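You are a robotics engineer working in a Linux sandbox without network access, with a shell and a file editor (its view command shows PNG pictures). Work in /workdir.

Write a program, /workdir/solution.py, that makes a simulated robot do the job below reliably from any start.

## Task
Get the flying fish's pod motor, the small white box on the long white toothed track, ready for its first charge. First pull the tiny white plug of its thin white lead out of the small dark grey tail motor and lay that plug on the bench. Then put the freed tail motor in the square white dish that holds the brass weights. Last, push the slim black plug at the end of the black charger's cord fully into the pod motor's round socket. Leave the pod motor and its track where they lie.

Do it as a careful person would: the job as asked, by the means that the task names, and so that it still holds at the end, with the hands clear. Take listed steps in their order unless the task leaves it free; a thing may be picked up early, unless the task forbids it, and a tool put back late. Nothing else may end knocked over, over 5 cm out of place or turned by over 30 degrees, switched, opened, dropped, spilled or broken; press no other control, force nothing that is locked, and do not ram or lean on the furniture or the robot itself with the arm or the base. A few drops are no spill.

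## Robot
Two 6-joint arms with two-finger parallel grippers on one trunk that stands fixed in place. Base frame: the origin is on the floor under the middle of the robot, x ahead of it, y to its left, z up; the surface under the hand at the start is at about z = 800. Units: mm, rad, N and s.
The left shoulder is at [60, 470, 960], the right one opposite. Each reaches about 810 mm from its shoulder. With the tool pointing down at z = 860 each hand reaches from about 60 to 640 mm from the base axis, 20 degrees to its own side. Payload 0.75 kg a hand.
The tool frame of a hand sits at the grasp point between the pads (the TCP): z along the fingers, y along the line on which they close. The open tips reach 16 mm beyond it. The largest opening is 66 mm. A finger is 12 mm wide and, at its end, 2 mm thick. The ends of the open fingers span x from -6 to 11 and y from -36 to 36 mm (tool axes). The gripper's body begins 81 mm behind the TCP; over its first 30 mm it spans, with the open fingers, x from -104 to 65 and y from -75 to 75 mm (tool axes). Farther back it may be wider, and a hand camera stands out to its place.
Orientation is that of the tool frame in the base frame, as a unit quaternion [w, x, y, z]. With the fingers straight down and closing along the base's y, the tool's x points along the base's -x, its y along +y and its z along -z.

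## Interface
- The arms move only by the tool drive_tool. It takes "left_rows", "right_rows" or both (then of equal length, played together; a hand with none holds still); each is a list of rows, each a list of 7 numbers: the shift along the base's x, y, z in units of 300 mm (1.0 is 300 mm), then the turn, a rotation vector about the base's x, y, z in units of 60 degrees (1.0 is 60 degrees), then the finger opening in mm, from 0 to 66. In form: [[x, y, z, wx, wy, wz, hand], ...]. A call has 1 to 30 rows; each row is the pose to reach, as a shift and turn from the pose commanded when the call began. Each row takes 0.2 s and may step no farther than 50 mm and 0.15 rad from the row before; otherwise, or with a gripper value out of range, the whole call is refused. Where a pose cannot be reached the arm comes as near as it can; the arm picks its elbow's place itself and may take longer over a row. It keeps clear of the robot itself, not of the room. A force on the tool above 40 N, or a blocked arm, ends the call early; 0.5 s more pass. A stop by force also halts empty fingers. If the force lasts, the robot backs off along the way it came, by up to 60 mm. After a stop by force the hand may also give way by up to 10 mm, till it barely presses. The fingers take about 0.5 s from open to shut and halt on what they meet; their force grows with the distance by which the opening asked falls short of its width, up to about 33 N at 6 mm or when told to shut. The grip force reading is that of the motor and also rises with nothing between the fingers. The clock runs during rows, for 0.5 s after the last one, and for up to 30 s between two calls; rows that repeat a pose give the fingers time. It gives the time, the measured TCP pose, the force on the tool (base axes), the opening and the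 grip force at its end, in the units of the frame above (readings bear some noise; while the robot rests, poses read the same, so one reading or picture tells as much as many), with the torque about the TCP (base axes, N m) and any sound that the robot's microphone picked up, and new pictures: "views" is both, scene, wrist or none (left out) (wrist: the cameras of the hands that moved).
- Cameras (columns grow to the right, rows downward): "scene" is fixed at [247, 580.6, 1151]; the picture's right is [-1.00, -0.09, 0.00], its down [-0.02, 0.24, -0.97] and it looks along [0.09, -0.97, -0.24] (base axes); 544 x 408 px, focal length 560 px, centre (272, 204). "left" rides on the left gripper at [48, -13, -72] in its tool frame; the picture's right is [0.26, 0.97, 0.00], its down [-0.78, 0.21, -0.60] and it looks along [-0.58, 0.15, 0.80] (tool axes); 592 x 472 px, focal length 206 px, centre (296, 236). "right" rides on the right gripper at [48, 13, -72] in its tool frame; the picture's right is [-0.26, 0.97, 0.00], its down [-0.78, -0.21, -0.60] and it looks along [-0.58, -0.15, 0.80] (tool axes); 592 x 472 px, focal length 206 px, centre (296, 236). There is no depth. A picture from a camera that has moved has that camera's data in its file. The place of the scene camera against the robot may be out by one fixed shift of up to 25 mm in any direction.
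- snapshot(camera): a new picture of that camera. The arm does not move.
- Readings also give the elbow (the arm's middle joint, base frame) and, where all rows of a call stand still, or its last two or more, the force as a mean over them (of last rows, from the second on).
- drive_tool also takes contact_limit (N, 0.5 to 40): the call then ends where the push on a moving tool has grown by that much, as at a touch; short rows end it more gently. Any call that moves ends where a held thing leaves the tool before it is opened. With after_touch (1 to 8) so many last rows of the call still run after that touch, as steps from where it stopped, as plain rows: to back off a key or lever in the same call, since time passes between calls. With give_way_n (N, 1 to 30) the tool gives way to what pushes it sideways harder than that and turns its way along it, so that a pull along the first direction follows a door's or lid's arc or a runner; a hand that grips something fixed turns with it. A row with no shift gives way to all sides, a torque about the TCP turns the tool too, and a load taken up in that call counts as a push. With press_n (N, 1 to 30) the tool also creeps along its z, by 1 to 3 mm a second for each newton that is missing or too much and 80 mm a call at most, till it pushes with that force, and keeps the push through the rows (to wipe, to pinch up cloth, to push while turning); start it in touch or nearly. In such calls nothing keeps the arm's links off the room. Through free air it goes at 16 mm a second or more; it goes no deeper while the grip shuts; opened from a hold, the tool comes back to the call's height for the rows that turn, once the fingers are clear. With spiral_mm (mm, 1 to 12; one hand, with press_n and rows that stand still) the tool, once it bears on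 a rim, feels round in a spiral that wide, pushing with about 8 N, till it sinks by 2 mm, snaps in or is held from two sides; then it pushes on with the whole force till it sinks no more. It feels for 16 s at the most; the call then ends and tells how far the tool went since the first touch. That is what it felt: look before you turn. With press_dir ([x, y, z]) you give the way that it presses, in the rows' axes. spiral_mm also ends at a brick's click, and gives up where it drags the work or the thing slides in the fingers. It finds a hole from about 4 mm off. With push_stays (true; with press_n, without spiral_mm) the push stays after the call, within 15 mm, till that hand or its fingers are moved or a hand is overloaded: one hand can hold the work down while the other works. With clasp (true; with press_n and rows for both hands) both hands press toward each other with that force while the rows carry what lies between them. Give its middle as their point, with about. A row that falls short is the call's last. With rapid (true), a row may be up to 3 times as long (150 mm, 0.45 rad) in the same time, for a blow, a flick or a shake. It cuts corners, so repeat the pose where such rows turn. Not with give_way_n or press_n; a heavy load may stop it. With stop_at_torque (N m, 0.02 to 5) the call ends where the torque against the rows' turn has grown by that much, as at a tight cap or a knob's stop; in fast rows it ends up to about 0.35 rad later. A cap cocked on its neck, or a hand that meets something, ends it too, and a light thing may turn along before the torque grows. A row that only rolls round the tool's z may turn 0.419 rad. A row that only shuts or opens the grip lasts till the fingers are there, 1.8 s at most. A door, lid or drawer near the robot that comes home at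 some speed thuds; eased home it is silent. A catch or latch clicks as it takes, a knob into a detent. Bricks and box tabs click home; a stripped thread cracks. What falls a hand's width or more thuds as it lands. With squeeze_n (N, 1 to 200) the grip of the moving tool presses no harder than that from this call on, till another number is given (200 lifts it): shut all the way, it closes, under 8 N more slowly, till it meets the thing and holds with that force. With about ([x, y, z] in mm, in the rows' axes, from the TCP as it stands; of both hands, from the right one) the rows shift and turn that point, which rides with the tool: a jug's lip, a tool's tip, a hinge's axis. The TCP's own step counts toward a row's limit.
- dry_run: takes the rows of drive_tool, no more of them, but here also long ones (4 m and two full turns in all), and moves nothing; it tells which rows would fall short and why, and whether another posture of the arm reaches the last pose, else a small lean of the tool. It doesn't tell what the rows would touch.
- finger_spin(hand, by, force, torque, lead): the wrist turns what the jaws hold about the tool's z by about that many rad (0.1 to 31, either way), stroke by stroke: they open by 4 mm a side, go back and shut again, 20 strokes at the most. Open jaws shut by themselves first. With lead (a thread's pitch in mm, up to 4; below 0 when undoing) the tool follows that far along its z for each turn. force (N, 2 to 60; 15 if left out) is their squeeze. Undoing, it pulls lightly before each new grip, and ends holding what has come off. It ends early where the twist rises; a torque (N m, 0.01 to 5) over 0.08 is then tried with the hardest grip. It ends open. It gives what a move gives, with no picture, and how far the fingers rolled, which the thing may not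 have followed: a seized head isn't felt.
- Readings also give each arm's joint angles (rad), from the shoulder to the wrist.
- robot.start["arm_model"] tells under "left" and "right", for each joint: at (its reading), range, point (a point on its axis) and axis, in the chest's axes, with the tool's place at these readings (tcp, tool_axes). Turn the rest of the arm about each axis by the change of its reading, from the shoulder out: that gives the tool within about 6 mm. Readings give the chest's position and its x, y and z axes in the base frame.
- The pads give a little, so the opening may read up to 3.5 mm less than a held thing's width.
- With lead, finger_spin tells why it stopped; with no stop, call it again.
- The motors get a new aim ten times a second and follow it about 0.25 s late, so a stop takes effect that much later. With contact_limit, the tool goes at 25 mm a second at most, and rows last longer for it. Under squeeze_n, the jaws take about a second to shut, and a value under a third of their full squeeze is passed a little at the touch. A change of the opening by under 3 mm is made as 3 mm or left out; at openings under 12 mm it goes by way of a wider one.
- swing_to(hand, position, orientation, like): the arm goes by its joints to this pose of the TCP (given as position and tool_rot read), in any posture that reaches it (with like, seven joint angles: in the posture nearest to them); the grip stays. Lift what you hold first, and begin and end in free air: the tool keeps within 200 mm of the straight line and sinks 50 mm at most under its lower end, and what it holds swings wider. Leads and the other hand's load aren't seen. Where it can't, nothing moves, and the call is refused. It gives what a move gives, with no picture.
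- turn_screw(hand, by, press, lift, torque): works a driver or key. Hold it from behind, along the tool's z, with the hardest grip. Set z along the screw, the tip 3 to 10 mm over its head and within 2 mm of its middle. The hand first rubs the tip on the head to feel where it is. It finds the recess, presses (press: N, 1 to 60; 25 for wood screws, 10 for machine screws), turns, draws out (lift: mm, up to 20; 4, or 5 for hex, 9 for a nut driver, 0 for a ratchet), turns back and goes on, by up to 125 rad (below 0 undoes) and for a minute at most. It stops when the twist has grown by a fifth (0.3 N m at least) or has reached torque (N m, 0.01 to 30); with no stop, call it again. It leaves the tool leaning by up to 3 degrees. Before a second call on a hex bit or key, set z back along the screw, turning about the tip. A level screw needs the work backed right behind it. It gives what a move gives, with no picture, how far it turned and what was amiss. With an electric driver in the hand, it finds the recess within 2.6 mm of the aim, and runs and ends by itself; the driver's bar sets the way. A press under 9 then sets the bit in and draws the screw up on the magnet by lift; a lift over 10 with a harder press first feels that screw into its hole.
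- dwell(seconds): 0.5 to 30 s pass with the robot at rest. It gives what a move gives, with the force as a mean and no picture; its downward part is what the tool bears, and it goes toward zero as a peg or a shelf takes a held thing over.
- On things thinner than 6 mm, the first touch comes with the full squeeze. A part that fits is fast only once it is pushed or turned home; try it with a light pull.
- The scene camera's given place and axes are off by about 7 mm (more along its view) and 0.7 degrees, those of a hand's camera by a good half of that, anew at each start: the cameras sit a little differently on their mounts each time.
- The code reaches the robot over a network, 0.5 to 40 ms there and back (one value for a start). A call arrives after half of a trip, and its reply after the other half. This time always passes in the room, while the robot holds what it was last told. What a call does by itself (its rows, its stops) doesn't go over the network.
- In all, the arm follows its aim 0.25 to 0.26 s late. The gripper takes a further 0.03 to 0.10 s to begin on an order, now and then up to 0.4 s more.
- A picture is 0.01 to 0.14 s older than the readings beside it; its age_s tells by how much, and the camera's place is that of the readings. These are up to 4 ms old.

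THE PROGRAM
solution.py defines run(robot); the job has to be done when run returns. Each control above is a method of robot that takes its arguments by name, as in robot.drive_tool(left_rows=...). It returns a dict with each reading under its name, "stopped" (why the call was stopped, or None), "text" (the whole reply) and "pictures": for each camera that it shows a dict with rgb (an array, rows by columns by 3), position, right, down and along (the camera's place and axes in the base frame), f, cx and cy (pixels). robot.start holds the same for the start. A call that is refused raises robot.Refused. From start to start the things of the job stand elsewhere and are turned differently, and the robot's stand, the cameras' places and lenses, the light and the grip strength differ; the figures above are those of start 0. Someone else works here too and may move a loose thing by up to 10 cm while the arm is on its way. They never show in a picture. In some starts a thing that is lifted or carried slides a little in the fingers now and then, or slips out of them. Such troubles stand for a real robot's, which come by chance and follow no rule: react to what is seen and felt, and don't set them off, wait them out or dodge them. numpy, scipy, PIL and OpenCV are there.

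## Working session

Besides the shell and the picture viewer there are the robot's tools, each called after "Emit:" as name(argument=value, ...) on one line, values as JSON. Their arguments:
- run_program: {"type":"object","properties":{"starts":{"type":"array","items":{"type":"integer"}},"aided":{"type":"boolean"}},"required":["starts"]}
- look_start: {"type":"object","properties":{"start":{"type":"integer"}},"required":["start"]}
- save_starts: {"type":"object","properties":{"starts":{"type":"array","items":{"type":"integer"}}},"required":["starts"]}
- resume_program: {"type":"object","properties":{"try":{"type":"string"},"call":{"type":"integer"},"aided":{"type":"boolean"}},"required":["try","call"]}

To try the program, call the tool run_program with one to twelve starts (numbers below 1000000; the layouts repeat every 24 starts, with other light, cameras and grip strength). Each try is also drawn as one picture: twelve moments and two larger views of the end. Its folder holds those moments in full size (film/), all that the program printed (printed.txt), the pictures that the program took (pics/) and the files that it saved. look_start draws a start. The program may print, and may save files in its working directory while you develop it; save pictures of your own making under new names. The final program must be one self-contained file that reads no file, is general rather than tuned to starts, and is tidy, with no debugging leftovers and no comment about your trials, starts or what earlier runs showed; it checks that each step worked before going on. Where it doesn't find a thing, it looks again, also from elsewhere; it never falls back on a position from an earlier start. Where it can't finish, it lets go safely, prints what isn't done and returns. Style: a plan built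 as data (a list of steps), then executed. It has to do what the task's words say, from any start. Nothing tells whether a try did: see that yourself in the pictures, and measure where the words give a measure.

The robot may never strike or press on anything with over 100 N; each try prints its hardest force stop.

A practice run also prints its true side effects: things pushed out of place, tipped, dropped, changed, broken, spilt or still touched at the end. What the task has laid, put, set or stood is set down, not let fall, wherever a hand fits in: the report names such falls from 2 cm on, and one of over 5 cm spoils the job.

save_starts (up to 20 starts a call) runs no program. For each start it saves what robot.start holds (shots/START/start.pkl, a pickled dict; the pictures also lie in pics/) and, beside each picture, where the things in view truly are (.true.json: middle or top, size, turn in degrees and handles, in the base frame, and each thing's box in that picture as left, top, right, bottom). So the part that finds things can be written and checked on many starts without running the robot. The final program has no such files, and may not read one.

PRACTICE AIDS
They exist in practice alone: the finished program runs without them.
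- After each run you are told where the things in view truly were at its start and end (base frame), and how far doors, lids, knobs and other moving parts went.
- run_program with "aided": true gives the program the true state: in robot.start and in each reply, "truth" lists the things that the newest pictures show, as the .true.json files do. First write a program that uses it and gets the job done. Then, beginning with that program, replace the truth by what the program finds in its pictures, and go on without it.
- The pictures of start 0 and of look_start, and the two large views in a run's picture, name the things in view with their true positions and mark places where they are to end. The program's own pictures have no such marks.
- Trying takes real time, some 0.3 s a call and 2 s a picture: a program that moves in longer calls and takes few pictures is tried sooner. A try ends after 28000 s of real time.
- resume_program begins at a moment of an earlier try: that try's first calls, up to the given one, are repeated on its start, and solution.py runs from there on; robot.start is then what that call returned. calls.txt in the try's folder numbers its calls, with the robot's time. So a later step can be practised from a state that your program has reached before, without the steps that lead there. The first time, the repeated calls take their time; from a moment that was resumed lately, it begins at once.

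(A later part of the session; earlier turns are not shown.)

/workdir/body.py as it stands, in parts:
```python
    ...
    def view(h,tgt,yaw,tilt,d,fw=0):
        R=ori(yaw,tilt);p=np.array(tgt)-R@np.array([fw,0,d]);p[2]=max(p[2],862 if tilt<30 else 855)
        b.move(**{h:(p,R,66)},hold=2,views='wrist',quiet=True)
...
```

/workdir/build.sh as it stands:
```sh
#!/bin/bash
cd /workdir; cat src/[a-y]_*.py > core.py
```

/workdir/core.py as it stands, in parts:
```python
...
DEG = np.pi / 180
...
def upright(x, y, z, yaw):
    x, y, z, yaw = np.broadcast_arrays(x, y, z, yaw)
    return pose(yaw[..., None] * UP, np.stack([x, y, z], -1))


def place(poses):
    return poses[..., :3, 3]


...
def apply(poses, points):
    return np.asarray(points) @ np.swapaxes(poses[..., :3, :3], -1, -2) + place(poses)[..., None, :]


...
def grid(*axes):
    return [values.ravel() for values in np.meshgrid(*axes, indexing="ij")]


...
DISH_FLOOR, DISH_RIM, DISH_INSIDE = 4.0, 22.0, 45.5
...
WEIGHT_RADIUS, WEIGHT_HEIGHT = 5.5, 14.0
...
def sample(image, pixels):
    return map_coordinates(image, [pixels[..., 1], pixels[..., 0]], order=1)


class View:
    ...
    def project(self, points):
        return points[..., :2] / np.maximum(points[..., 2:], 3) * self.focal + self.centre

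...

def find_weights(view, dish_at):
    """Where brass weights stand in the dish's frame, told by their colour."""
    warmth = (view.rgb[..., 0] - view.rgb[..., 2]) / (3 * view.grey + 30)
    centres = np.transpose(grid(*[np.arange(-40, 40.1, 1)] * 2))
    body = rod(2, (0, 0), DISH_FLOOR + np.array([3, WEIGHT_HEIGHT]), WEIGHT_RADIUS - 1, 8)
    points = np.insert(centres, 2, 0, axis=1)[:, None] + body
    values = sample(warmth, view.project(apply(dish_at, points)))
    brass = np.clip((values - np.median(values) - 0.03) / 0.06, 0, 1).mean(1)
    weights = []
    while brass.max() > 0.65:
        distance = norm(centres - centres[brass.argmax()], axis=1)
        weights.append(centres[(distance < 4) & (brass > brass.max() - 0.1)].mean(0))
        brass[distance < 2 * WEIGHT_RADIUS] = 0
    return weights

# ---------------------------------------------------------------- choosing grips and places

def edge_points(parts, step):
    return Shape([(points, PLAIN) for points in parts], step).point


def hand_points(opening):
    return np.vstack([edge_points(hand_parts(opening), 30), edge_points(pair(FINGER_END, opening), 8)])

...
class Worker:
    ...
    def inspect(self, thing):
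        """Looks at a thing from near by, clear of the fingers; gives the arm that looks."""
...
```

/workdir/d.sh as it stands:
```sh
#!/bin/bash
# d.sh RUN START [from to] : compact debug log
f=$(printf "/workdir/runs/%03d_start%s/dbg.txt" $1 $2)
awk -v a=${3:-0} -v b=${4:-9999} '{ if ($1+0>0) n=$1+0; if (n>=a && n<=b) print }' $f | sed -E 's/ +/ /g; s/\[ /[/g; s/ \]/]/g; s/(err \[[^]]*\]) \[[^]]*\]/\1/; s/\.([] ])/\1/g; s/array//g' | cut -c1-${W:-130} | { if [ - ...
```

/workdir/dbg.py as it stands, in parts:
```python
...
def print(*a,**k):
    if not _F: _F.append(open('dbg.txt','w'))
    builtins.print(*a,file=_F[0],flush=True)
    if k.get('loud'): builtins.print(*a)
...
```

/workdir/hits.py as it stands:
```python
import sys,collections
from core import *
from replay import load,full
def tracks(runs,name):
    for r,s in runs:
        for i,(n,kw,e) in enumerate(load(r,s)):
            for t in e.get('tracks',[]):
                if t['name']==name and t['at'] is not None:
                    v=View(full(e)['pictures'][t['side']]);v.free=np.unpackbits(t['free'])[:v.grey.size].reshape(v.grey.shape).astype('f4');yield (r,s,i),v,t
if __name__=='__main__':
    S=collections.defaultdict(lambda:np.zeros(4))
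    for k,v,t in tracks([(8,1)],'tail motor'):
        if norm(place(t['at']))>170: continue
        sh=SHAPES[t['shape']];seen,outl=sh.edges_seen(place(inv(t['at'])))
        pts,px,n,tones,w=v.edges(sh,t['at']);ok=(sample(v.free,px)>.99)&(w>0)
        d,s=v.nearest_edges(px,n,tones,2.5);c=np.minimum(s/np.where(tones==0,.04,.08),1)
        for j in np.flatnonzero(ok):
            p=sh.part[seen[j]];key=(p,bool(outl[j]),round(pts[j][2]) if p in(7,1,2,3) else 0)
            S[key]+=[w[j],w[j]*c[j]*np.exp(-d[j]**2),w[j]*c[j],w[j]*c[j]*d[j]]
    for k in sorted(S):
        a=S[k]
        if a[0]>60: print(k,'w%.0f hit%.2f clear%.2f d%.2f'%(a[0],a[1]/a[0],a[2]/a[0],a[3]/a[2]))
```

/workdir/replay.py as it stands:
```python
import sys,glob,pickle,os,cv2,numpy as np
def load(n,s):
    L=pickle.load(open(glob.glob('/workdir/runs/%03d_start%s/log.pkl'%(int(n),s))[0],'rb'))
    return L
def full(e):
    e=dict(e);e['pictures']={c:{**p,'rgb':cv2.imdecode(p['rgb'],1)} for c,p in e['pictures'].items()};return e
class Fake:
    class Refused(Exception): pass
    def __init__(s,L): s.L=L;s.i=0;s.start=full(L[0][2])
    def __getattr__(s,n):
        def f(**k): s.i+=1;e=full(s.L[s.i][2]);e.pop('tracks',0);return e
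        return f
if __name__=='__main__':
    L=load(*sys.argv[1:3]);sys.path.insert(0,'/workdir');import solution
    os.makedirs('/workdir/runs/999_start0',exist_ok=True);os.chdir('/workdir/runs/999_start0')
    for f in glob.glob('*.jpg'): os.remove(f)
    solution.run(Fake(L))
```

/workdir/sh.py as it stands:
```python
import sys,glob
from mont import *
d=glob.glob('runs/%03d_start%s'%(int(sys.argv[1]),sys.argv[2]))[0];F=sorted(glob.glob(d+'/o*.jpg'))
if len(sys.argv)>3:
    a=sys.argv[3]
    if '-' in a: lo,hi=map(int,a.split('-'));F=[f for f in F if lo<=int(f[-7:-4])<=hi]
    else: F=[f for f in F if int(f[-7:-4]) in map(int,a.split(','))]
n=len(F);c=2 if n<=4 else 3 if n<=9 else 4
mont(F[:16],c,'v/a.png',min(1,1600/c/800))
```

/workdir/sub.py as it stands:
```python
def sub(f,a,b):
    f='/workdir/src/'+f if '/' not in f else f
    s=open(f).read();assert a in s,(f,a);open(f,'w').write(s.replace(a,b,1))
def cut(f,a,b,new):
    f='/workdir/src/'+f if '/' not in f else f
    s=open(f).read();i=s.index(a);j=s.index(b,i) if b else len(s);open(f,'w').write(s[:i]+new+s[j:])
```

Emit:
run_program(starts=[0])

```text
start 0: the program ran to its end; ended at 181 s after 109 calls; force stops 0; side effects: tail motor is still touched; picture: runs/012_start0/film.png
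truly, at the start (base frame, mm): tail motor middle [490.0, -130.0, 813.0], turned 0.0 degrees; parts dish middle [459.0, -18.0, 811.0], turned 95.0 degrees; charger plug middle [370.0, -261.0, 805.0], turned 0.0 degrees; pod motor middle [354.0, -24.0, 823.0], turned 0.0 degrees; toothed track middle [350.0, -25.0, 802.0], slid to -0.0 (shut -130.0, open 140.0); brass ballast weight middle [439.0, -20.0, 811.0], turned 95.0 degrees; brass ballast weight middle [457.0, 2.0, 811.0], turned 95.0 degrees; brass ballast weight middle [481.0, -36.0, 811.0], turned 95.0 degrees; rocker arm middle [490.0, -130.0, 840.0], turned to 0.0 degrees (shut 0.0, open 35.0); battery lid catch middle [493.0, 177.0, 832.0], slid to 0.0 (shut 0.0, open 7.0); charger cord middle [346.0, -399.0, 803.0]; battery lid middle [496.0, 210.0, 829.0], turned to -0.0 degrees (shut 0.0, open 105.0); dive key middle [536.0, 177.0, 829.0], slid to -0.0 (shut 0.0, open 2.0); tail lead middle [524.0, -117.0, 804.0]; climb key middle [559.0, 177.0, 829.0], slid to -0.0 (shut 0.0, open 2.0); remote control middle [530.0, 210.0, 814.0], turned -90.0 degrees
truly, at the end (base frame, mm): tail lead plug middle [478.0, -172.0, 803.0], turned 22.0 degrees; tail motor middle [449.0, -15.0, 828.0], turned 5.0 degrees; parts dish middle [463.0, -14.0, 811.0], turned 95.0 degrees; charger plug middle [370.0, -261.0, 805.0], turned 0.0 degrees; pod motor middle [354.0, -24.0, 823.0], turned 0.0 degrees; rocker arm middle [448.0, -18.0, 855.0], turned to 0.0 degrees (shut 0.0, open 35.0); brass ballast weight middle [462.0, 8.0, 811.0], turned 95.0 degrees; brass ballast weight middle [484.0, -32.0, 811.0], turned 95.0 degrees; pod power switch middle [347.0, -16.0, 843.0], slid to 0.0 (shut 0.0, open 6.0);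 toothed track middle [350.0, -25.0, 802.0], slid to -0.0 (shut -130.0, open 140.0); tail lead middle [524.0, -113.0, 803.0]; charger cord middle [346.0, -399.0, 803.0]; battery charger middle [509.0, -447.0, 815.0], turned -2.0 degrees
truly, parts that move: toothed track slides from -130 (shut) to 140 (open) mm: -0 at the start, -0 to -0 on the way, -0 at the end; rocker arm turns from 0 (shut) to 35 (open) degrees: 0 at the start, 0 to 0 on the way, 0 at the end; battery lid catch slides from 0 (shut) to 7 (open) mm: 0 at the start, 0 to 0 on the way, 0 at the end; battery lid turns from 0 (shut) to 105 (open) degrees: -0 at the start, -0 to -0 on the way, -0 at the end; dive key slides from 0 (shut) to 2 (open) mm: -0 at the start, -0 to -0 on the way, -0 at the end; climb key slides from 0 (shut) to 2 (open) mm: -0 at the start, -0 to -0 on the way, -0 at the end; tail right key slides from 0 (shut) to 2 (open) mm: -0 at the start, -0 to -0 on the way, -0 at the end; remote power switch slides from 0 (shut) to 8 (open) mm: 0 at the start, 0 to 0 on the way, 0 at the end
s.make_room,s.stow,s.connect): print('==',f.__name__);f()
                                                                                              ~^^
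  File "solution.py", line 1196, in stow
    self.set_down(motor, dish.at @ berth, GEARBOX_WIDTH + 9)
    ~~~~~~~~~~~~~^^^^^^^^^^^^^^^^^^^^^^^^^^^^^^^^^^^^^^^^^^^
  File "solution.py", line 1061, in set_down
    raise Trouble(f"the {thing.name} does not get down to its place")
<run_path>.Trouble: the tail motor does not get down to its place
```

```bash
cd /workdir; ./d.sh 12 0 68; python3 sh.py 12 0 78-120
```

```text
 68 fingers l 40 -> 40.0 0.0 [410.6 -115.3 817] F [9 -15 0]
 69 mv l n5 t116 [410.1 -113.1 824.9] err [-0.5 2.3 -17.1] F [-1 3 -8] w 40.0
 70 mv l n4 t118 [410 -116.2 843] err [-0.6 -0.8 1] F [9 -17 -5] w 40.0
 71 mv l n3 t119 [397.4 -104.5 873.3] err [0.6 -2.3 1.1] F [14 -26 -3] w 40.0
 72 look l | tail d173 q0.61 s1.00 e1.8/0.6 m0 | pod d187 q0.87 s0.74 e1.2/0.1 m1 | char d245 q0.80 s1.00 e1.8/0.3 m1
== make_room
 73 mv l n1 t121 [396.7 -104.2 893.6] err [-0.2 0.5 -1.4] F [-2 4 -8] w 40.0
 75 mv l n54 t134 [296.1 279.7 993.2] err [1.1 -2.3 8.2] F [8 -6 0] w 40.0
 76 mv l n2 t135 [294 282.4 977.2] err [-1 0.4 -7.8] F [-8 7 -7] w 40.0
 77 mv l n2 t136 [295 281.7 991.5] err [-0 -0.3 6.5] F [1 -2 -9] w 40.0
 78 mv l n2 t137 [295.3 280.3 982.8] err [0.3 -1.7 -2.2] F [2 0 8] w 40.0
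 79 mv r n2 t138 [482.5 -185 893.6] err [-0.2 -0.5 -1.4] F [-1 1 -9] w 65.8
 80 mv r n16 t142 [443.1 -55 932.2] err [-0.9 -0.4 -2.9] F [-17 -18 -5] w 65.8
 81 look r | dish d235 q0.89 s1.00 e2.8/0.4 m0 | pod d262 q0.90 s0.92 e1.1/0.4 m1 | tail d255 q0.63 s1.00 e1.6/0.5 m4 | char d346 
 weights [[-20.4, -20.2]]
== stow
 82 mv r n15 t147 [415.7 -134.7 886.6] err [-8.4 -4 -8.4] F [-17 -10 -1] w 39.8
 83 mv r n3 t149 [423.8 -130.8 890.8] err [-0.3 -0.1 -4.2] F [1 -1 -6] w 39.8
 84 mv r n2 t150 [422.8 -132.4 852.3] err [-1.3 -1.7 -6.2] F [3 1 5] w 39.8
 85 mv r n2 t151 [424.4 -129.1 858.9] err [0.3 1.6 0.3] F [-1 0 -9] w 39.8
 86 look r | tail d166 q0.61 s1.00 e1.6/1.9 m4 | dish d194 q0.74 s0.62 e2.6/1.2 m7
 87 mv r n6 t154 [411.3 -118.8 822.9] err [-0.7 -0.8 1.4] F [4 1 5] w 39.8
 88 look r | tail d128 q0.62 s1.00 e0.9/1.5 m9
 89 mv r n2 t156 [410.4 -117 816.3] err [-0.5 -0.2 -1.7] F [4 1 5] w 39.8
 90 mv r n1 t157 [410.3 -116.7 818.6] err [-0.5 0.1 0.6] F [-1 0 -9] w 39.8
 91 look r | tail d124 q0.62 s1.00 e0.7/0.6 m3
 92 fingers r 0 -> 21.0 32.7 [411.7 -115.9 820.1] F [4 4 -2]
 93 mv r n2 t160 [410.7 -116.8 848.7] err [-1 -0.9 -0.4] F [-3 0 -7] w 21.0
 94 mv r n8 t163 [440.5 -19.8 848.9] err [0.5 -0.6 -0.1] F [-14 -14 1] w 21.0
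 95 look r | tail d125 q0.64 s0.83 e0.9/1.5 m1 | dish d155 q0.76 s0.51 e2.3/0.4 m0
 96 look r | tail d125 q0.64 s0.83 e0.1/0.1 m0 | dish d157 q0.76 s0.51 e0.1/0.1 m0
 97 mv r n4 t166 [440.3 -18 835.8] err [-0.1 0.7 -3.2] F [17 17 -3] w 21.0
 98 mv r n2 t168 [439.4 -19.5 836.5] err [-1 -0.8 -2.5] F [12 13 -5] w 21.0
 99 mv r n1 t168 [441.9 -18.5 842.3] err [1.4 0.3 3.3] F [-3 -2 -8] w 21.0
100 mv r n2 t170 [441.7 -19.4 838.6] err [1.2 -0.7 -0.4] F [16 15 -3] w 21.0
101 mv r n1 t170 [438.3 -19.7 837.6] err [-2.2 -1 -1.4] F [5 5 -7] w 21.0
102 mv r n1 t171 [439.2 -20.3 837.2] err [-1.3 -1.5 -1.8] F [-13 -13 0] w 21.0
103 look r | tail d125 q0.64 s0.83 e0.9/1.2 m1 | dish d144 q0.72 s0.55 e0.2/0.2 m0 | pod d179 q0.79 s0.60 e0.7/0.5 m1
104 mv r n1 t174 [441.8 -19.4 838.7] err [1.2 -0.5 0.4] F [-14 -15 -0] w 21.0
105 mv r n1 t174 [440 -19.2 836.4] err [-0.6 -0.3 -1.9] F [6 5 6] w 21.0
106 mv r n1 t175 [440.1 -18.6 837.8] err [-0.6 0.4 -0.5] F [3 3 -8] w 21.0
107 look r | tail d125 q0.63 s0.83 e0.3/0.3 m0 | dish d145 q0.73 s0.53 e0.5/0.1 m0 | pod d180 q0.79 s0.60 e0.1/0.3 m1
108 mv r n7 t179 [443.9 -17.1 832.8] err [3.3 1.7 14.7] F [-5 -7 13] w 21.0
109 mv r n6 t181 [445.5 -15.9 832.1] err [4.9 2.9 14] F [-9 -13 18] w 21.0
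s.make_room,s.stow,s.connect): print('==',f.__name__);f()
 ~^^
 File "solution.py", line 1196, in stow
 self.set_down(motor, dish.at @ berth, GEARBOX_WIDTH + 9)
 ~~~~~~~~~~~~~^^^^^^^^^^^^^^^^^^^^^^^^^^^^^^^^^^^^^^^^^^^
 File "solution.py", line 1061, in set_down
 raise Trouble(f"the {thing.name} does not get down to its place")
<run_path>.Trouble: the tail motor does not get down to its place

est pod motor [345.6 -23.3 800.3] -0.6
est dish [455.4 -18.2 799.6] 94.5
est tail motor [445.6 -16.1 814.6] 3.9
est charger plug [362.8 -260.8 799.7] -0.3
offsets [([1.4, -0.7, 1.7, -2.2, -2.1, -1.1]), ([-1.6, 0.1, -0.3, 3.5, 2.7, 0.1])] calls 110 real 116
```

View /workdir/v/a.png

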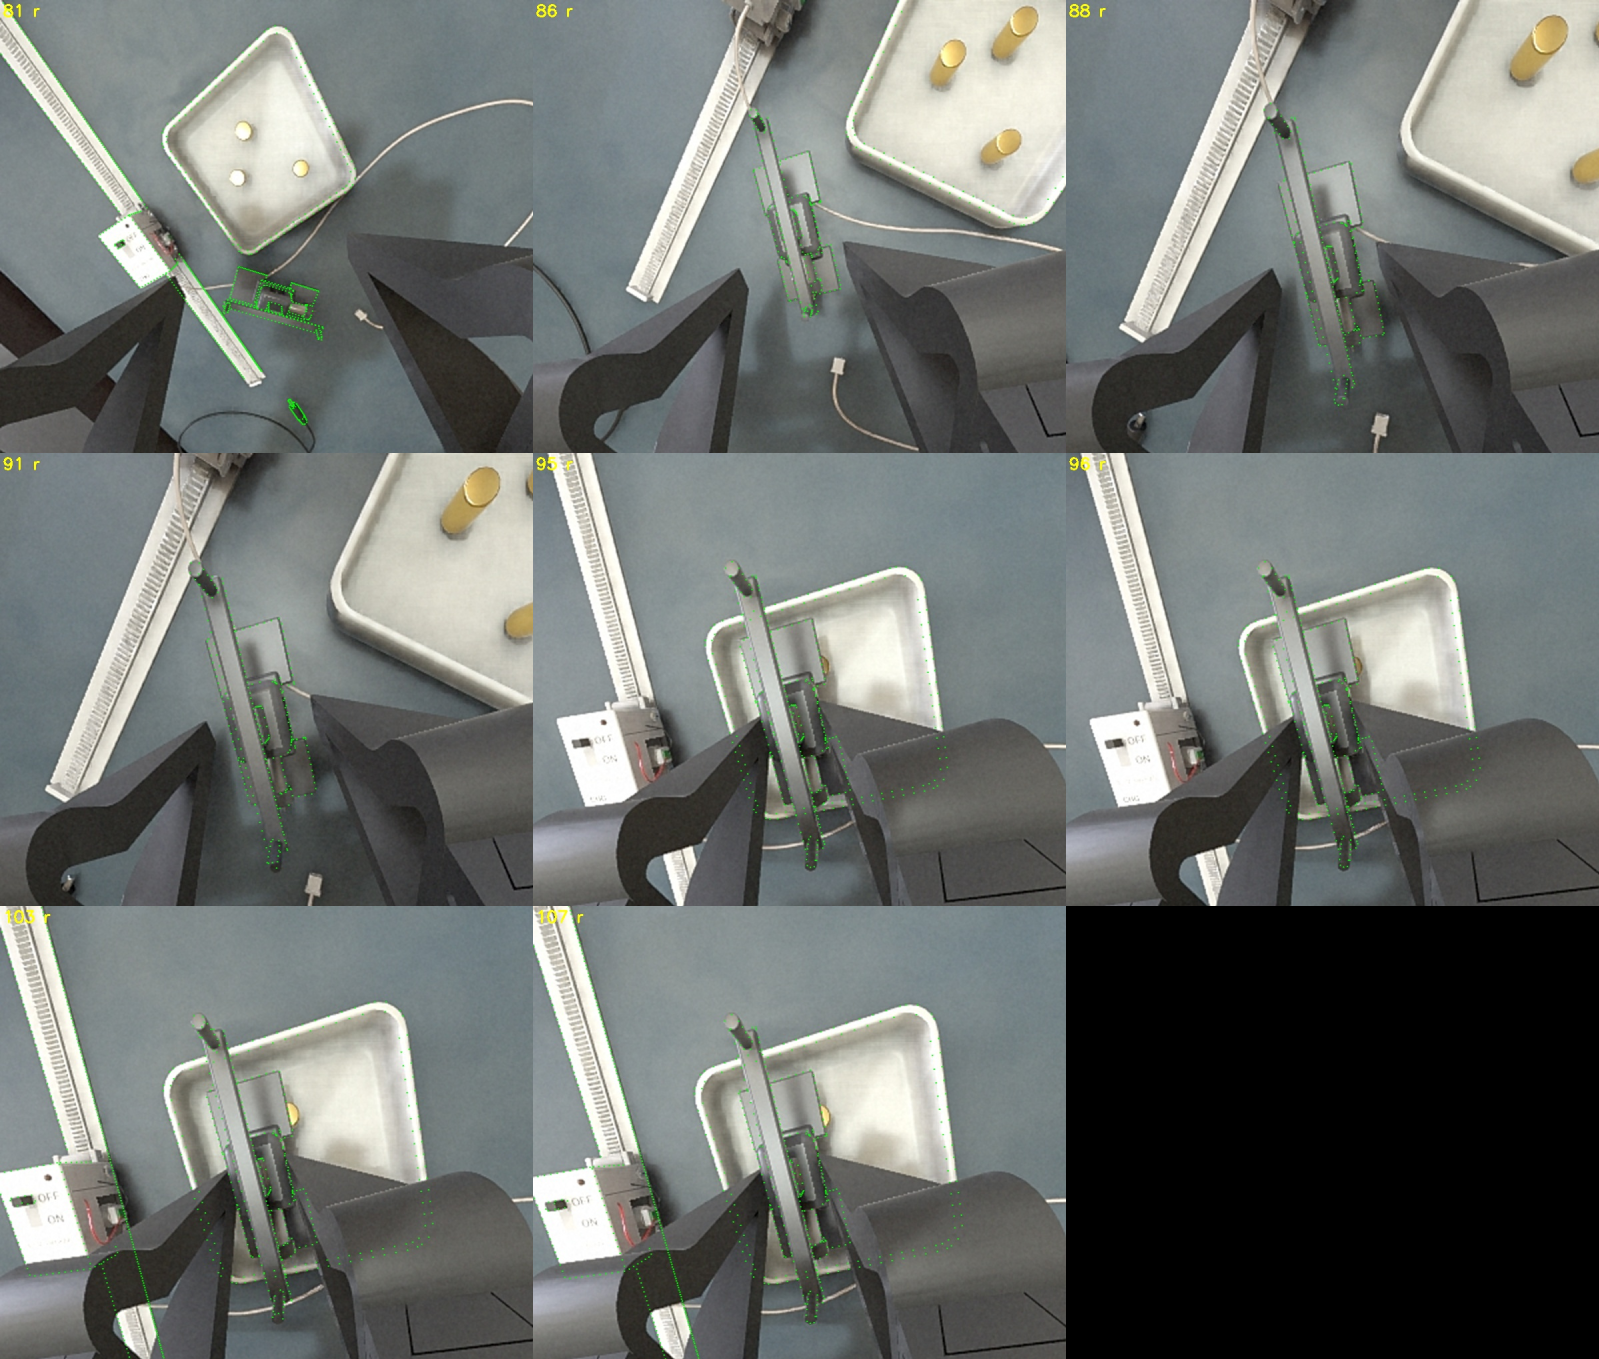

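```bash
cd /workdir; python3 - <<'E'
from sub import *
cut('e_world.py','def find_weights',None,'''def find_weights(view, dish_at):
    """Where weights stand in the dish's frame: brass up their near side, and none round their foot."""
    warmth = (view.rgb[..., 0] - view.rgb[..., 2]) / (3 * view.grey + 30)
    x, y = grid(*[np.arange(-40, 40.1, 1)] * 2)
    eye = place(inv(dish_at))
    frames = dish_at @ upright(x, y, DISH_FLOOR, np.arctan2(eye[1] - y, eye[0] - x))

    def warmth_at(radius, angles, heights):
        angle, z = grid(np.array(angles) * DEG, heights)
        points = np.c_[radius * np.cos(angle), radius * np.sin(angle), z]
        return sample(warmth, view.project(apply(frames, points)))

    side = warmth_at(WEIGHT_RADIUS - 0.7, (-70, -35, 0, 35, 70), (4, 8, 12))
    around = warmth_at(WEIGHT_RADIUS + 1.5, (-90, -45, 0, 45, 90), [0])
    plain = np.median(side)
    side, around = (np.clip((values - plain - 0.02) / 0.1, 0, 1).mean(1) for values in (side, around))
    score, centres, weights = side - around, np.c_[x, y], []
    while score.max() > 0.3:
        distance = norm(centres - centres[score.argmax()], axis=1)
        weights.append(centres[(distance < 4) & (score > 0.85 * score.max())].mean(0))
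        score[distance < 2 * WEIGHT_RADIUS] = 0
    return weights
''')
E
./build.sh; cat > tw.py <<'E'
from hits import *
import core,inspect
src=inspect.getsource(find_weights).replace("weights.append(centres[(distance < 4) & (score > 0.85 * score.max())].mean(0))","weights.append([*centres[(distance < 4) & (score > 0.85 * score.max())].mean(0),score.max()])").replace("> 0.3:","> 0.15:")
exec(src)
for k,v,t in tracks([(8,1),(9,0),(12,0)],'dish'):
    if not t['ok']: continue
    e=place(inv(t['at']));print(k,t['side'][0],'d%.0f obl%.0f'%(norm(e),np.degrees(np.arccos(e[2]/norm(e)))),[tuple(np.round(w,2).tolist()) for w in find_weights(v,t['at'])])
E
python3 tw.py
```

```text
(8, 1, 5) l d328 obl38 [(-20.73, 0.18, 0.94), (19.2, -19.7, 0.94), (0.23, 20.15, 0.92), (-11.5, 4.0, 0.2), (-12.5, -6.5, 0.17)]
(8, 1, 39) l d179 obl31 [(-19.43, 0.29, 0.99), (20.17, -20.17, 0.99), (0.43, 19.71, 0.96), (25.0, -11.0, 0.17), (12.5, -12.5, 0.15)]
(8, 1, 41) l d182 obl30 [(20.0, -20.5, 0.99), (-19.43, 0.29, 0.98), (0.43, 19.71, 0.95), (25.0, -12.0, 0.19), (12.5, -13.5, 0.18)]
(9, 0, 3) r d303 obl31 [(-0.5, 20.5, 0.99), (-20.29, -20.0, 0.99), (19.0, 0.5, 0.77), (28.0, -4.0, 0.19), (7.0, 2.33, 0.16)]
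(9, 0, 5) l d330 obl38 [(-0.5, 19.5, 0.99), (19.5, 0.0, 0.99), (-20.11, -19.44, 0.92), (-18.0, -30.0, 0.17)]
(9, 0, 6) r d385 obl45 [(0.1, 19.7, 1.0), (-20.0, -20.0, 0.99), (20.38, -0.62, 0.93), (-8.0, 25.5, 0.26), (-20.5, -9.0, 0.2), (-31.0, -17.0, 0.18), (-13.5, -29.5, 0.16)]
(9, 0, 27) l d193 obl34 [(-20.12, -20.0, 1.0), (-0.5, 19.5, 0.98), (19.62, -0.38, 0.97), (17.0, -10.0, 0.24), (-25.0, -30.0, 0.22), (-20.5, -9.0, 0.16)]
(9, 0, 64) l d192 obl30 [(-20.12, -20.0, 1.0), (19.57, -0.71, 0.96), (-0.88, 19.25, 0.95), (-27.0, -29.0, 0.15)]
(12, 0, 3) r d305 obl31 [(-0.5, 20.5, 1.0), (-20.0, -20.17, 0.98), (19.3, 0.2, 0.77), (28.0, -4.5, 0.19), (35.33, 8.0, 0.16)]
(12, 0, 5) l d329 obl38 [(-0.5, 20.0, 0.99), (19.5, 0.0, 0.98), (-20.2, -19.7, 0.98), (-25.67, -29.33, 0.32)]
(12, 0, 6) r d380 obl45 [(0.1, 19.7, 1.0), (-20.2, -19.8, 0.97), (20.38, -0.62, 0.89), (-8.0, 25.5, 0.3), (-21.0, -9.0, 0.2), (-30.67, -15.83, 0.19), (-13.5, -29.5, 0.18)]
(12, 0, 30) r d205 obl30 [(-20.0, -20.17, 1.0), (19.78, -0.11, 0.98), (0.0, 19.5, 0.96), (11.0, 19.0, 0.2)]
(12, 0, 81) r d235 obl4 [(20.0, 0.0, 0.71), (-22.5, -25.0, 0.63), (-0.5, 19.5, 0.42)]
(12, 0, 86) r d193 obl32 [(19.38, -0.38, 1.0), (-0.29, 19.57, 0.99), (-20.5, -20.0, 0.96), (30.0, -2.0, 0.24), (-11.0, -26.0, 0.17)]
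(12, 0, 95) r d157 obl1 [(22.38, -7.62, 0.4), (-2.5, 20.0, 0.29), (-24.5, 15.33, 0.25), (14.0, 0.0, 0.18)]
(12, 0, 96) r d157 obl2 [(22.75, -7.38, 0.39), (-25.0, 14.5, 0.32), (-2.5, 20.0, 0.26), (9.0, -1.67, 0.17)]
(12, 0, 103) r d144 obl1 [(21.67, -5.33, 0.57), (-3.5, 21.0, 0.24), (-39.5, 37.0, 0.2), (-30.33, 21.0, 0.16)]
(12, 0, 107) r d145 obl2 [(21.5, -6.0, 0.55), (-2.25, 20.0, 0.29), (-22.67, 15.33, 0.23), (-38.75, 36.75, 0.18), (-1.0, -22.0, 0.16)]
```

```bash
cd /workdir; wc -l src/*; cat src/a_*.py src/b_*.py src/c_*.py
```

```text
   92 src/a_geometry.py
  146 src/b_shapes.py
  186 src/c_vision.py
  157 src/d_arm.py
  159 src/e_world.py
  128 src/f_plan.py
  210 src/g_worker.py
  173 src/h_steps.py
 1251 total
"""Unplug the tail motor, put it in the dish and plug the charger into the pod motor.

The hand cameras match small solid models to the edges in their pictures. A Kalman filter turns
these matches into the poses of the things and into the errors of the arms' joint readings.
Lengths are in mm and angles in rad; a pose is a 4 x 4 matrix, a twist is (turn, shift).
"""
import itertools

import cv2
import numpy as np
from numpy.lib.stride_tricks import sliding_window_view
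from numpy.linalg import inv, norm
from scipy.ndimage import map_coordinates
from scipy.spatial import ConvexHull
from scipy.spatial.transform import Rotation

BENCH = 800.0
DEG = np.pi / 180
UP = np.array([0.0, 0.0, 1.0])


class Trouble(Exception):
    """A step did not work out."""


class Lost(Trouble):
    """A thing is not where it was expected."""

    def __init__(self, thing):
        super().__init__(f"the {thing.name} is not where it was expected")
        self.thing = thing


# ---------------------------------------------------------------- geometry

def pose(turn=(0, 0, 0), at=(0, 0, 0)):
    """Poses from rotation vectors and places; leading axes broadcast."""
    turn, at = np.broadcast_arrays(np.asarray(turn, float), np.asarray(at, float))
    result = np.zeros(turn.shape[:-1] + (4, 4))
    rotations = Rotation.from_rotvec(turn.reshape(-1, 3).copy()).as_matrix()
    result[..., :3, :3] = rotations.reshape(turn.shape + (3,))
    result[..., :3, 3] = at
    result[..., 3, 3] = 1
    return result


def shift(x=0.0, y=0.0, z=0.0):
    return pose(at=(x, y, z))


def upright(x, y, z, yaw):
    x, y, z, yaw = np.broadcast_arrays(x, y, z, yaw)
    return pose(yaw[..., None] * UP, np.stack([x, y, z], -1))


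def place(poses):
    return poses[..., :3, 3]


def yaw_of(poses):
    return np.arctan2(poses[..., 1, 0], poses[..., 0, 0])


def turn_of(poses):
    rotations = Rotation.from_matrix(poses[..., :3, :3].reshape(-1, 3, 3))
    return rotations.as_rotvec().reshape(poses.shape[:-2] + (3,))


def twist_of(poses):
    return np.concatenate([turn_of(poses), place(poses)], -1)


def nudged(poses, twist):
    return poses @ pose(twist[..., :3], twist[..., 3:])


def apply(poses, points):
    return np.asarray(points) @ np.swapaxes(poses[..., :3, :3], -1, -2) + place(poses)[..., None, :]


def wrap(angle):
    return (angle + np.pi) % (2 * np.pi) - np.pi


def spread(turns, shifts):
    """Covariance of a twist from deviations in degrees and mm."""
    return np.diag(np.r_[np.ones(3) * turns * DEG, np.ones(3) * shifts] ** 2)


def grid(*axes):
    return [values.ravel() for values in np.meshgrid(*axes, indexing="ij")]


# ---------------------------------------------------------------- shapes

DARK, PLAIN, BRIGHT, UNSEEN = -1, 0, 1, None


def box(xs, ys, zs, rounding=0.0):
    signs = np.array(list(itertools.product((-1, 1), repeat=3)))
    corners = np.array(list(itertools.product(xs, ys, zs)), float)
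    if not rounding:
        return corners
    fan = (signs[1:] + 1) / norm(signs[1:] + 1, axis=1)[:, None]
    return (corners[:, None] + rounding * signs[:, None] * (fan - 1)).reshape(-1, 3)


def rod(axis, centre, ends, radii, sides=20):
    angles = np.arange(sides) * 2 * np.pi / sides
    circle = np.c_[np.cos(angles), np.sin(angles)]
    return np.vstack([np.insert(centre + radius * circle, axis, end, axis=1)
                      for end, radius in zip(ends, np.ones(2) * radii)])


def rounded_sheet(half, radius, height):
    arc = np.linspace(0, np.pi / 2, 5)
    corner = np.c_[half - radius * (1 - np.cos(arc)), half - radius * (1 - np.sin(arc)), [height] * 5]
    return np.vstack([corner * (x, y, z) for x in (1, -1) for y in (1, -1) for z in (1, 0.999)])


def about(half):
    return -half, half


class Shape:
    """Convex parts, each with its tone against its surroundings, sampled along their edges."""

    def __init__(self, parts, step=1.5, creases=True, keep=None):
        self.parts = [points for points, _ in parts]
        self.faces, rows = [], []
        for index, (points, tone) in enumerate(parts):
            hull = ConvexHull(points)
            normals = hull.equations[:, :3]
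            self.faces.append(np.unique(hull.equations.round(4), axis=0))
            for face, corner in itertools.product(range(len(normals)), range(3)):
                other = hull.neighbors[face, corner]
                if tone is UNSEEN or other < face or normals[face] @ normals[other] > 0.9995:
                    continue
                start, end = points[np.delete(hull.simplices[face], corner)]
                count = max(1, round(norm(end - start) / step))
                for share in (np.arange(count) + 0.5) / count:
                    rows.append([*start + share * (end - start), *(end - start) / count,
                                 *normals[face], *normals[other], index, tone])
        rows = np.array([row for row in rows if keep is None or keep(*row[:3])])
        self.point, self.along, self.side_a, self.side_b = np.split(rows[:, :12], 4, axis=1)
        self.part, self.tone = rows[:, 12:].astype(int).T
        self.crease = creases & (np.sum(self.side_a * self.side_b, 1) < 0.6)
        self.middle = self.point.mean(0)

    def reversed(self, at):
        """The pose turned end for end about the middle of the first part."""
        middle = self.parts[0].mean(0)
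        return at @ shift(*middle) @ pose(np.pi * UP) @ shift(*-middle)

    def edges_seen(self, eye):
        """Indices of the edge samples that show from this point, and which of them are outlines."""
        sight = self.point - eye
        reach = norm(sight, axis=1)
        facing_a, facing_b = (-np.sum(sight * side, 1) / reach for side in (self.side_a, self.side_b))
        outline = facing_a * facing_b < 0
        seen = np.flatnonzero(outline | self.crease & (np.minimum(facing_a, facing_b) > 0.1))
        for index, faces in enumerate(self.faces):
            rate = sight[seen] @ faces[:, :3].T + 1e-9
            cut = -(faces[:, :3] @ eye + faces[:, 3] + 0.05) / rate
            enters = np.where(rate < 0, cut, -np.inf).max(1)
            leaves = np.where(rate > 0, cut, np.inf).min(1)
            seen = seen[(enters >= np.minimum(leaves, 1)) | (self.part[seen] == index)]
        return seen, outline[seen]


# Each thing's frame lies on the surface under it, with y along its length.
CAN_HEIGHT, GEARBOX_WIDTH, MOTOR_FOOT = 16.5, 21.3, (16.0, 38.0)
MOTOR_PARTS = [
    (box(about(GEARBOX_WIDTH / 2), about(13.9), (5.5, 26), 4.2), PLAIN),
    (box(about(10.8), about(15.1), (1, 4.3)), PLAIN),
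    (box(about(16), (-38, -11.7), (0, 0.5)), PLAIN),
    (box(about(16), (11.7, 38), (0, 0.5)), PLAIN),
    (rod(1, (0, CAN_HEIGHT), (-28.3, -13.9), 4.9), PLAIN),
    (rod(1, (0, CAN_HEIGHT), (-33.7, -28.3), 6.3), PLAIN),
    (box(about(3.6), about(5.6), (26, 41.2)), PLAIN),
    (box(about(3.2), about(40.4), (42.5, 43.5)), PLAIN),
    (rod(2, (0, 37), (43.5, 56.7), 1.5, 8), PLAIN),
    (rod(2, (0, -37), (43.5, 56.7), 1.5, 8), PLAIN)]
LEAD_PLUG_PARTS = [
    (box(about(3.1), (-42, -33.7), (14.7, 18.3)), BRIGHT),
    (box(about(3.8), (-43.1, -41.9), (14.3, 18.7)), BRIGHT)]

SOCKET = np.array([-6.7, -24.8, 28.7])
POD_PARTS = [
    (box((-15.2, 14.6), (SOCKET[1], 20.7), (19.5, 38.4)), BRIGHT),
    (box((-15.2, 14.6), (-18, 20.7), (6, 19.5)), UNSEEN),
    (box(about(12), about(27), (2, 13)), UNSEEN),
    (rod(1, SOCKET[::2], SOCKET[1] + np.array([-0.1, 0]), 3.2), DARK),
    (box((-5.5, -0.9), (6.6, 9.9), (38.4, 44.2)), DARK),
    (box(about(11.1), about(170), (0, 0.3)), BRIGHT)]

PLUG_RADIUS, PLUG_SHOULDER, PLUG_TIP = 4.5, 11.7, 20.7
PLUG_PARTS = [
    (rod(1, (0, PLUG_RADIUS), (-9.1, PLUG_SHOULDER), PLUG_RADIUS), DARK),
    (rod(1, (0, PLUG_RADIUS), (PLUG_SHOULDER, PLUG_TIP), 1.4), BRIGHT),
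    (rod(1, (0, PLUG_RADIUS), (-18.8, -9.1), (3.3, 4.25)), DARK)]

DISH_FLOOR, DISH_RIM, DISH_INSIDE = 4.0, 22.0, 45.5
DISH_PARTS = [(rounded_sheet(50, 10.8, DISH_RIM), BRIGHT), (rounded_sheet(47, 8, DISH_RIM), DARK)]

WEIGHT_RADIUS, WEIGHT_HEIGHT = 5.5, 14.0
WEIGHT_PARTS = [(rod(2, (0, 0), (0, WEIGHT_HEIGHT), WEIGHT_RADIUS), DARK)]


def on_pod_outline(x, y, z):
    """Leaves out the cut ends of the track and the seam between the two halves of the box."""
    return abs(y) < 169 and not (abs(z - 19.5) < 0.1 and y > -20)


SHAPES = {
    "plugged motor": Shape(MOTOR_PARTS + LEAD_PLUG_PARTS),
    "motor": Shape(MOTOR_PARTS),
    "pod": Shape(POD_PARTS, keep=on_pod_outline),
    "plug": Shape(PLUG_PARTS, step=1.0),
    "seated plug": Shape(PLUG_PARTS[::2], step=1.0),
    "dish": Shape(DISH_PARTS, step=2.5, creases=False),
    "weight": Shape(WEIGHT_PARTS, creases=False)}

# The hand in its tool frame; a finger's y counts outward from its pad.
TIP = np.array([3.8, 0.0, 15.0])
FINGER_END = np.vstack([box((-1.15, 8.8), (0, 1.6), [15]), box((-16.75, 18.05), (4.15, 20.8), [-30])])
KNUCKLE = np.vstack([box((-17, 23), (4, 24), (-27, -30)), box(about(30), (4, 34), (-56, -81))])
HAND_BODY = [box(about(22), about(75), (-81, -112)), box((43, 67), about(30), (-65, -89)),
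             box((-108, -22), about(24), (-108, -150)), box(about(36), about(36), (-112, -200))]


def pair(points, opening):
    return [(points + (0, opening / 2, 0)) * (1, side, 1) for side in (1, -1)]


def hand_parts(opening):
    return pair(FINGER_END, opening) + pair(KNUCKLE, opening) + HAND_BODY


# ---------------------------------------------------------------- pictures

def sample(image, pixels):
    return map_coordinates(image, [pixels[..., 1], pixels[..., 0]], order=1)


class View:
    """One picture of a hand camera. Poses given to it are in the camera's frame."""

    DIRECTIONS = 16
    BORDER = 64

    def __init__(self, picture):
        self.rgb = picture["rgb"].astype(np.float32)
        self.focal = picture["f"]
        self.centre = np.array([picture["cx"], picture["cy"]]) - 0.5
        self.grey = self.rgb.mean(2)
        self.fine = self.slopes(0.8)
        self.coarse = self.direction_maps()
        self.cover([])

    def slopes(self, blur):
        """Gradients of brightness and of tint, relative to the brightness around."""
        around = 2 * (cv2.GaussianBlur(self.grey, (0, 0), 6) + 15)
        tint = self.rgb @ np.float32([1.5, -0.9, -0.6])
        layers = cv2.GaussianBlur(self.grey, (0, 0), blur), cv2.GaussianBlur(tint, (0, 0), blur + 0.4)
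        return [cv2.Sobel(layer, -1, dx, 1 - dx, ksize=1) / around for layer in layers for dx in (1, 0)]

    @staticmethod
    def strength(slopes, normal, tone):
        """How clearly an edge with this outward normal and tone shows in these gradients."""
        parts = []
        for dx, dy in (slopes[:2], slopes[2:]):
            across = dx * normal[..., 0] + dy * normal[..., 1]
            parts.append(across * across * across / (dx * dx + dy * dy + 1e-9))
        return np.where(tone == PLAIN, np.sqrt(parts[0] ** 2 + parts[1] ** 2), np.maximum(-tone * parts[0], 0))

    def direction_maps(self):
        """Widened edge strength for each direction: first for toned edges, then for plain ones."""
        slopes, maps = self.slopes(1.0), []
        for tone, full in ((BRIGHT, 0.12), (PLAIN, 0.05)):
            layers = []
            for angle in np.arange(self.DIRECTIONS) * 2 * np.pi / self.DIRECTIONS:
                found = self.strength(slopes, np.float32([np.cos(angle), np.sin(angle)]), tone)
                found = cv2.dilate(np.minimum(found / full, 1), np.ones((2, 2)), anchor=(0, 0))
                layers.append(cv2.filter2D(found, -1, np.full((2, 2), 0.25), anchor=(1, 1)))
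            maps += list(layers - 0.7 * cv2.blur(np.mean(layers, 0), (5, 5)))
        maps = 100 * np.array(maps)
        maps[self.DIRECTIONS:, self.white_areas()] = 0
        return maps.astype(np.int8)

    def white_areas(self):
        """Broad bright patches and their borders, whose many edges would pass for any plain shape."""
        bright = cv2.medianBlur(self.grey.astype(np.uint8), 7) > 1.7 * np.median(self.grey[:160])
        return cv2.dilate(bright.astype(np.uint8), np.ones((7, 7))) > 0

    def project(self, points):
        return points[..., :2] / np.maximum(points[..., 2:], 3) * self.focal + self.centre

    def ray(self, pixels):
        return np.insert((pixels - self.centre) / self.focal, 2, 1, axis=-1)

    def cover(self, parts):
        """Marks what these convex parts hide."""
        free = np.zeros(self.grey.shape, np.uint8)
        free[1:-1, 1:-1] = 1
        for points in parts:
            if points[:, 2].max() > 3:
                cv2.fillConvexPoly(free, cv2.convexHull(self.project(points).round().astype(np.int32)), 0)
        self.free = cv2.erode(free, np.ones((5, 5))).astype(np.float32)
        self.padded = None

    def edges(self, shape, at):
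        """The shape's edge samples: points, pixels, outward normals, tones and weights."""
        seen, outline = shape.edges_seen(place(inv(at)))
        points = apply(at, shape.point[seen])
        pixels = self.project(points)
        run = self.project(apply(at, shape.point[seen] + shape.along[seen])) - pixels
        length = norm(run, axis=1) + 1e-9
        outward = self.project(points + (shape.side_a + shape.side_b)[seen] @ at[:3, :3].T / 10) - pixels
        normals = run[:, ::-1] * (1, -1) / length[:, None]
        normals *= np.sign(np.sum(normals * outward, 1))[:, None]
        weights = np.minimum(length, 3) * (points[:, 2] > 20)
        return shape.point[seen], pixels, normals, shape.tone[seen] * outline, weights

    def pixel_rates(self, at, points):
        """How the pixels of these points of a thing move with a twist of the thing."""
        there = apply(at, points)
        rates = np.concatenate([np.tile(np.eye(2), (len(there), 1, 1)),
                                -(there[:, :2] / there[:, 2:])[..., None]], 2)
        rates = rates * (self.focal / there[:, 2, None, None]) @ at[:3, :3]
        return np.concatenate([np.cross(points[:, None], rates), rates], 2)

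    def slide(self, shape, at, window):
        """Scores of the shape's central edges for all shifts of up to window pixels."""
        points, pixels, normals, tones, weights = self.edges(shape, at)
        spots = pixels.round().astype(int) + self.BORDER - window
        limit = np.array(self.grey.shape[::-1]) + 2 * (self.BORDER - window)
        weights = weights * (norm(points, axis=1) < 70)
        usable = weights * np.all((spots >= 0) & (spots < limit), 1)
        if usable.sum() < 20:
            return np.zeros((2 * window + 1,) * 2)
        if self.padded is None:
            self.padded = np.pad(self.coarse * (self.free > 0), [(0, 0)] + [(self.BORDER,) * 2] * 2)
        picks = np.searchsorted(np.cumsum(usable), np.linspace(0.002, 0.998, 150) * usable.sum())
        angles = np.arctan2(normals[:, 1], normals[:, 0]) + np.pi * (tones == DARK)
        layers = np.round(angles * self.DIRECTIONS / (2 * np.pi)).astype(int) % self.DIRECTIONS
        layers += self.DIRECTIONS * (tones == PLAIN)
        windows = sliding_window_view(self.padded, (2 * window + 1,) * 2, axis=(1, 2))
        total = windows[layers[picks], spots[picks, 1], spots[picks, 0]].sum(0, dtype=np.int16)
        return total * (usable.sum() / weights.sum() / (100 * len(picks)))

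    def nearest_edges(self, pixels, normals, tones, radius):
        """For each sample, the distance along its normal to the best edge, and that edge's strength."""
        steps = np.arange(-radius - 0.5, radius + 0.6, 0.5)
        line = pixels[:, None] + steps[:, None] * normals[:, None]
        found = self.strength([sample(s, line) for s in self.fine], normals[:, None], tones[:, None])
        before, middle, after = found[:, :-2], found[:, 1:-1], found[:, 2:]
        merit = np.minimum(middle, 0.06 + 0.15 * middle) * np.exp(-(steps[1:-1] / radius) ** 2)
        merit *= (middle >= before) & (middle > after)
        best = np.arange(len(pixels)), merit.argmax(1)
        bend = np.minimum(before[best] - 2 * middle[best] + after[best], -1e-9)
        distance = steps[best[1] + 1] + np.clip((before[best] - after[best]) / bend / 4, -0.5, 0.5)
        return distance, middle[best] * (merit[best] > 0)

    def refine(self, shape, at, guess, doubt):
        """Draws the shape onto the edges; gives a Match, or None if too little of it shows."""
        for radius in (5, 4, 3, 2.5, 2, 1.5, 1.5):
            edges = self.edges(shape, at)
            shows = (sample(self.free, edges[1]) > 0.99) & (edges[4] > 0)
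            points, pixels, normals, tones, weights = (values[shows] for values in edges)
            if weights.sum() < 25:
                return None
            distance, strength = self.nearest_edges(pixels, normals, tones, radius)
            clear = np.minimum(strength / np.where(tones == PLAIN, 0.04, 0.08), 1)
            rates = np.einsum("pi,pij->pj", normals, self.pixel_rates(at, points))
            pull, step = inv(doubt) @ twist_of(inv(at) @ guess), np.zeros(6)
            for _ in range(3):
                trust = 0.3 * weights * clear / (1 + (3 * (distance - rates @ step) / radius) ** 2)
                information = rates.T * trust @ rates
                step = np.linalg.solve(information + inv(doubt), rates.T * trust @ distance + pull)
            at = nudged(at, step)
        hit = weights * clear * np.exp(-(distance - rates @ step) ** 2)
        central = norm(edges[0], axis=1) < 70
        off = twist_of(inv(guess) @ at)
        return Match(at, information, hit[central[shows]].sum(), weights[central[shows]].sum(),
                     edges[4][central].sum(), off @ inv(doubt) @ off)

    def share_shown(self, shape, at):
        points, pixels, _, _, weights = self.edges(shape, at)
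        weights = weights * (norm(points, axis=1) < 70)
        return weights @ sample(self.free, pixels) / max(weights.sum(), 1)

    def candidates(self, shape, trials, doubt):
        """The trial poses, each slid to where it fits best within this covariance; best first."""
        ranked = []
        for at in trials:
            rates = self.pixel_rates(at, shape.middle[None])[0]
            scatter = rates @ doubt @ rates.T + 4 * np.eye(2)
            window = int(min(3.5 * np.sqrt(scatter.diagonal().max()), 40))
            scores = self.slide(shape, at, window)
            best = np.array(np.unravel_index(scores.argmax(), scores.shape))[::-1] - window
            ranked.append((scores.max(), nudged(at, doubt @ rates.T @ inv(scatter) @ best)))
        return [at for score, at in sorted(ranked, key=lambda entry: -entry[0]) if score > 0]

    def match(self, shape, guess, doubt):
        """The best Match around a guess of this covariance, or None."""
        draws = np.random.default_rng(0).multivariate_normal(np.zeros(6), 1.5 * doubt, 40)
        starts = [guess] + self.candidates(shape, [guess, *nudged(guess, draws)], doubt)[:3]
        return best_of(self.refine(shape, at, guess, doubt) for at in starts)


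class Match:
    """A shape's pose in a camera's frame, with the share of its visible edges that were found."""

    def __init__(self, at, information, found, visible, whole, surprise):
        self.at, self.information, self.surprise = at, information, surprise
        self.quality = found / max(visible, 1)
        self.shown = visible / max(whole, 1)
        self.merit = (self.quality - 0.25) * np.sqrt(self.shown) - 0.003 * surprise


def best_of(matches):
    return max(filter(None, matches), key=lambda match: match.merit, default=None)
```

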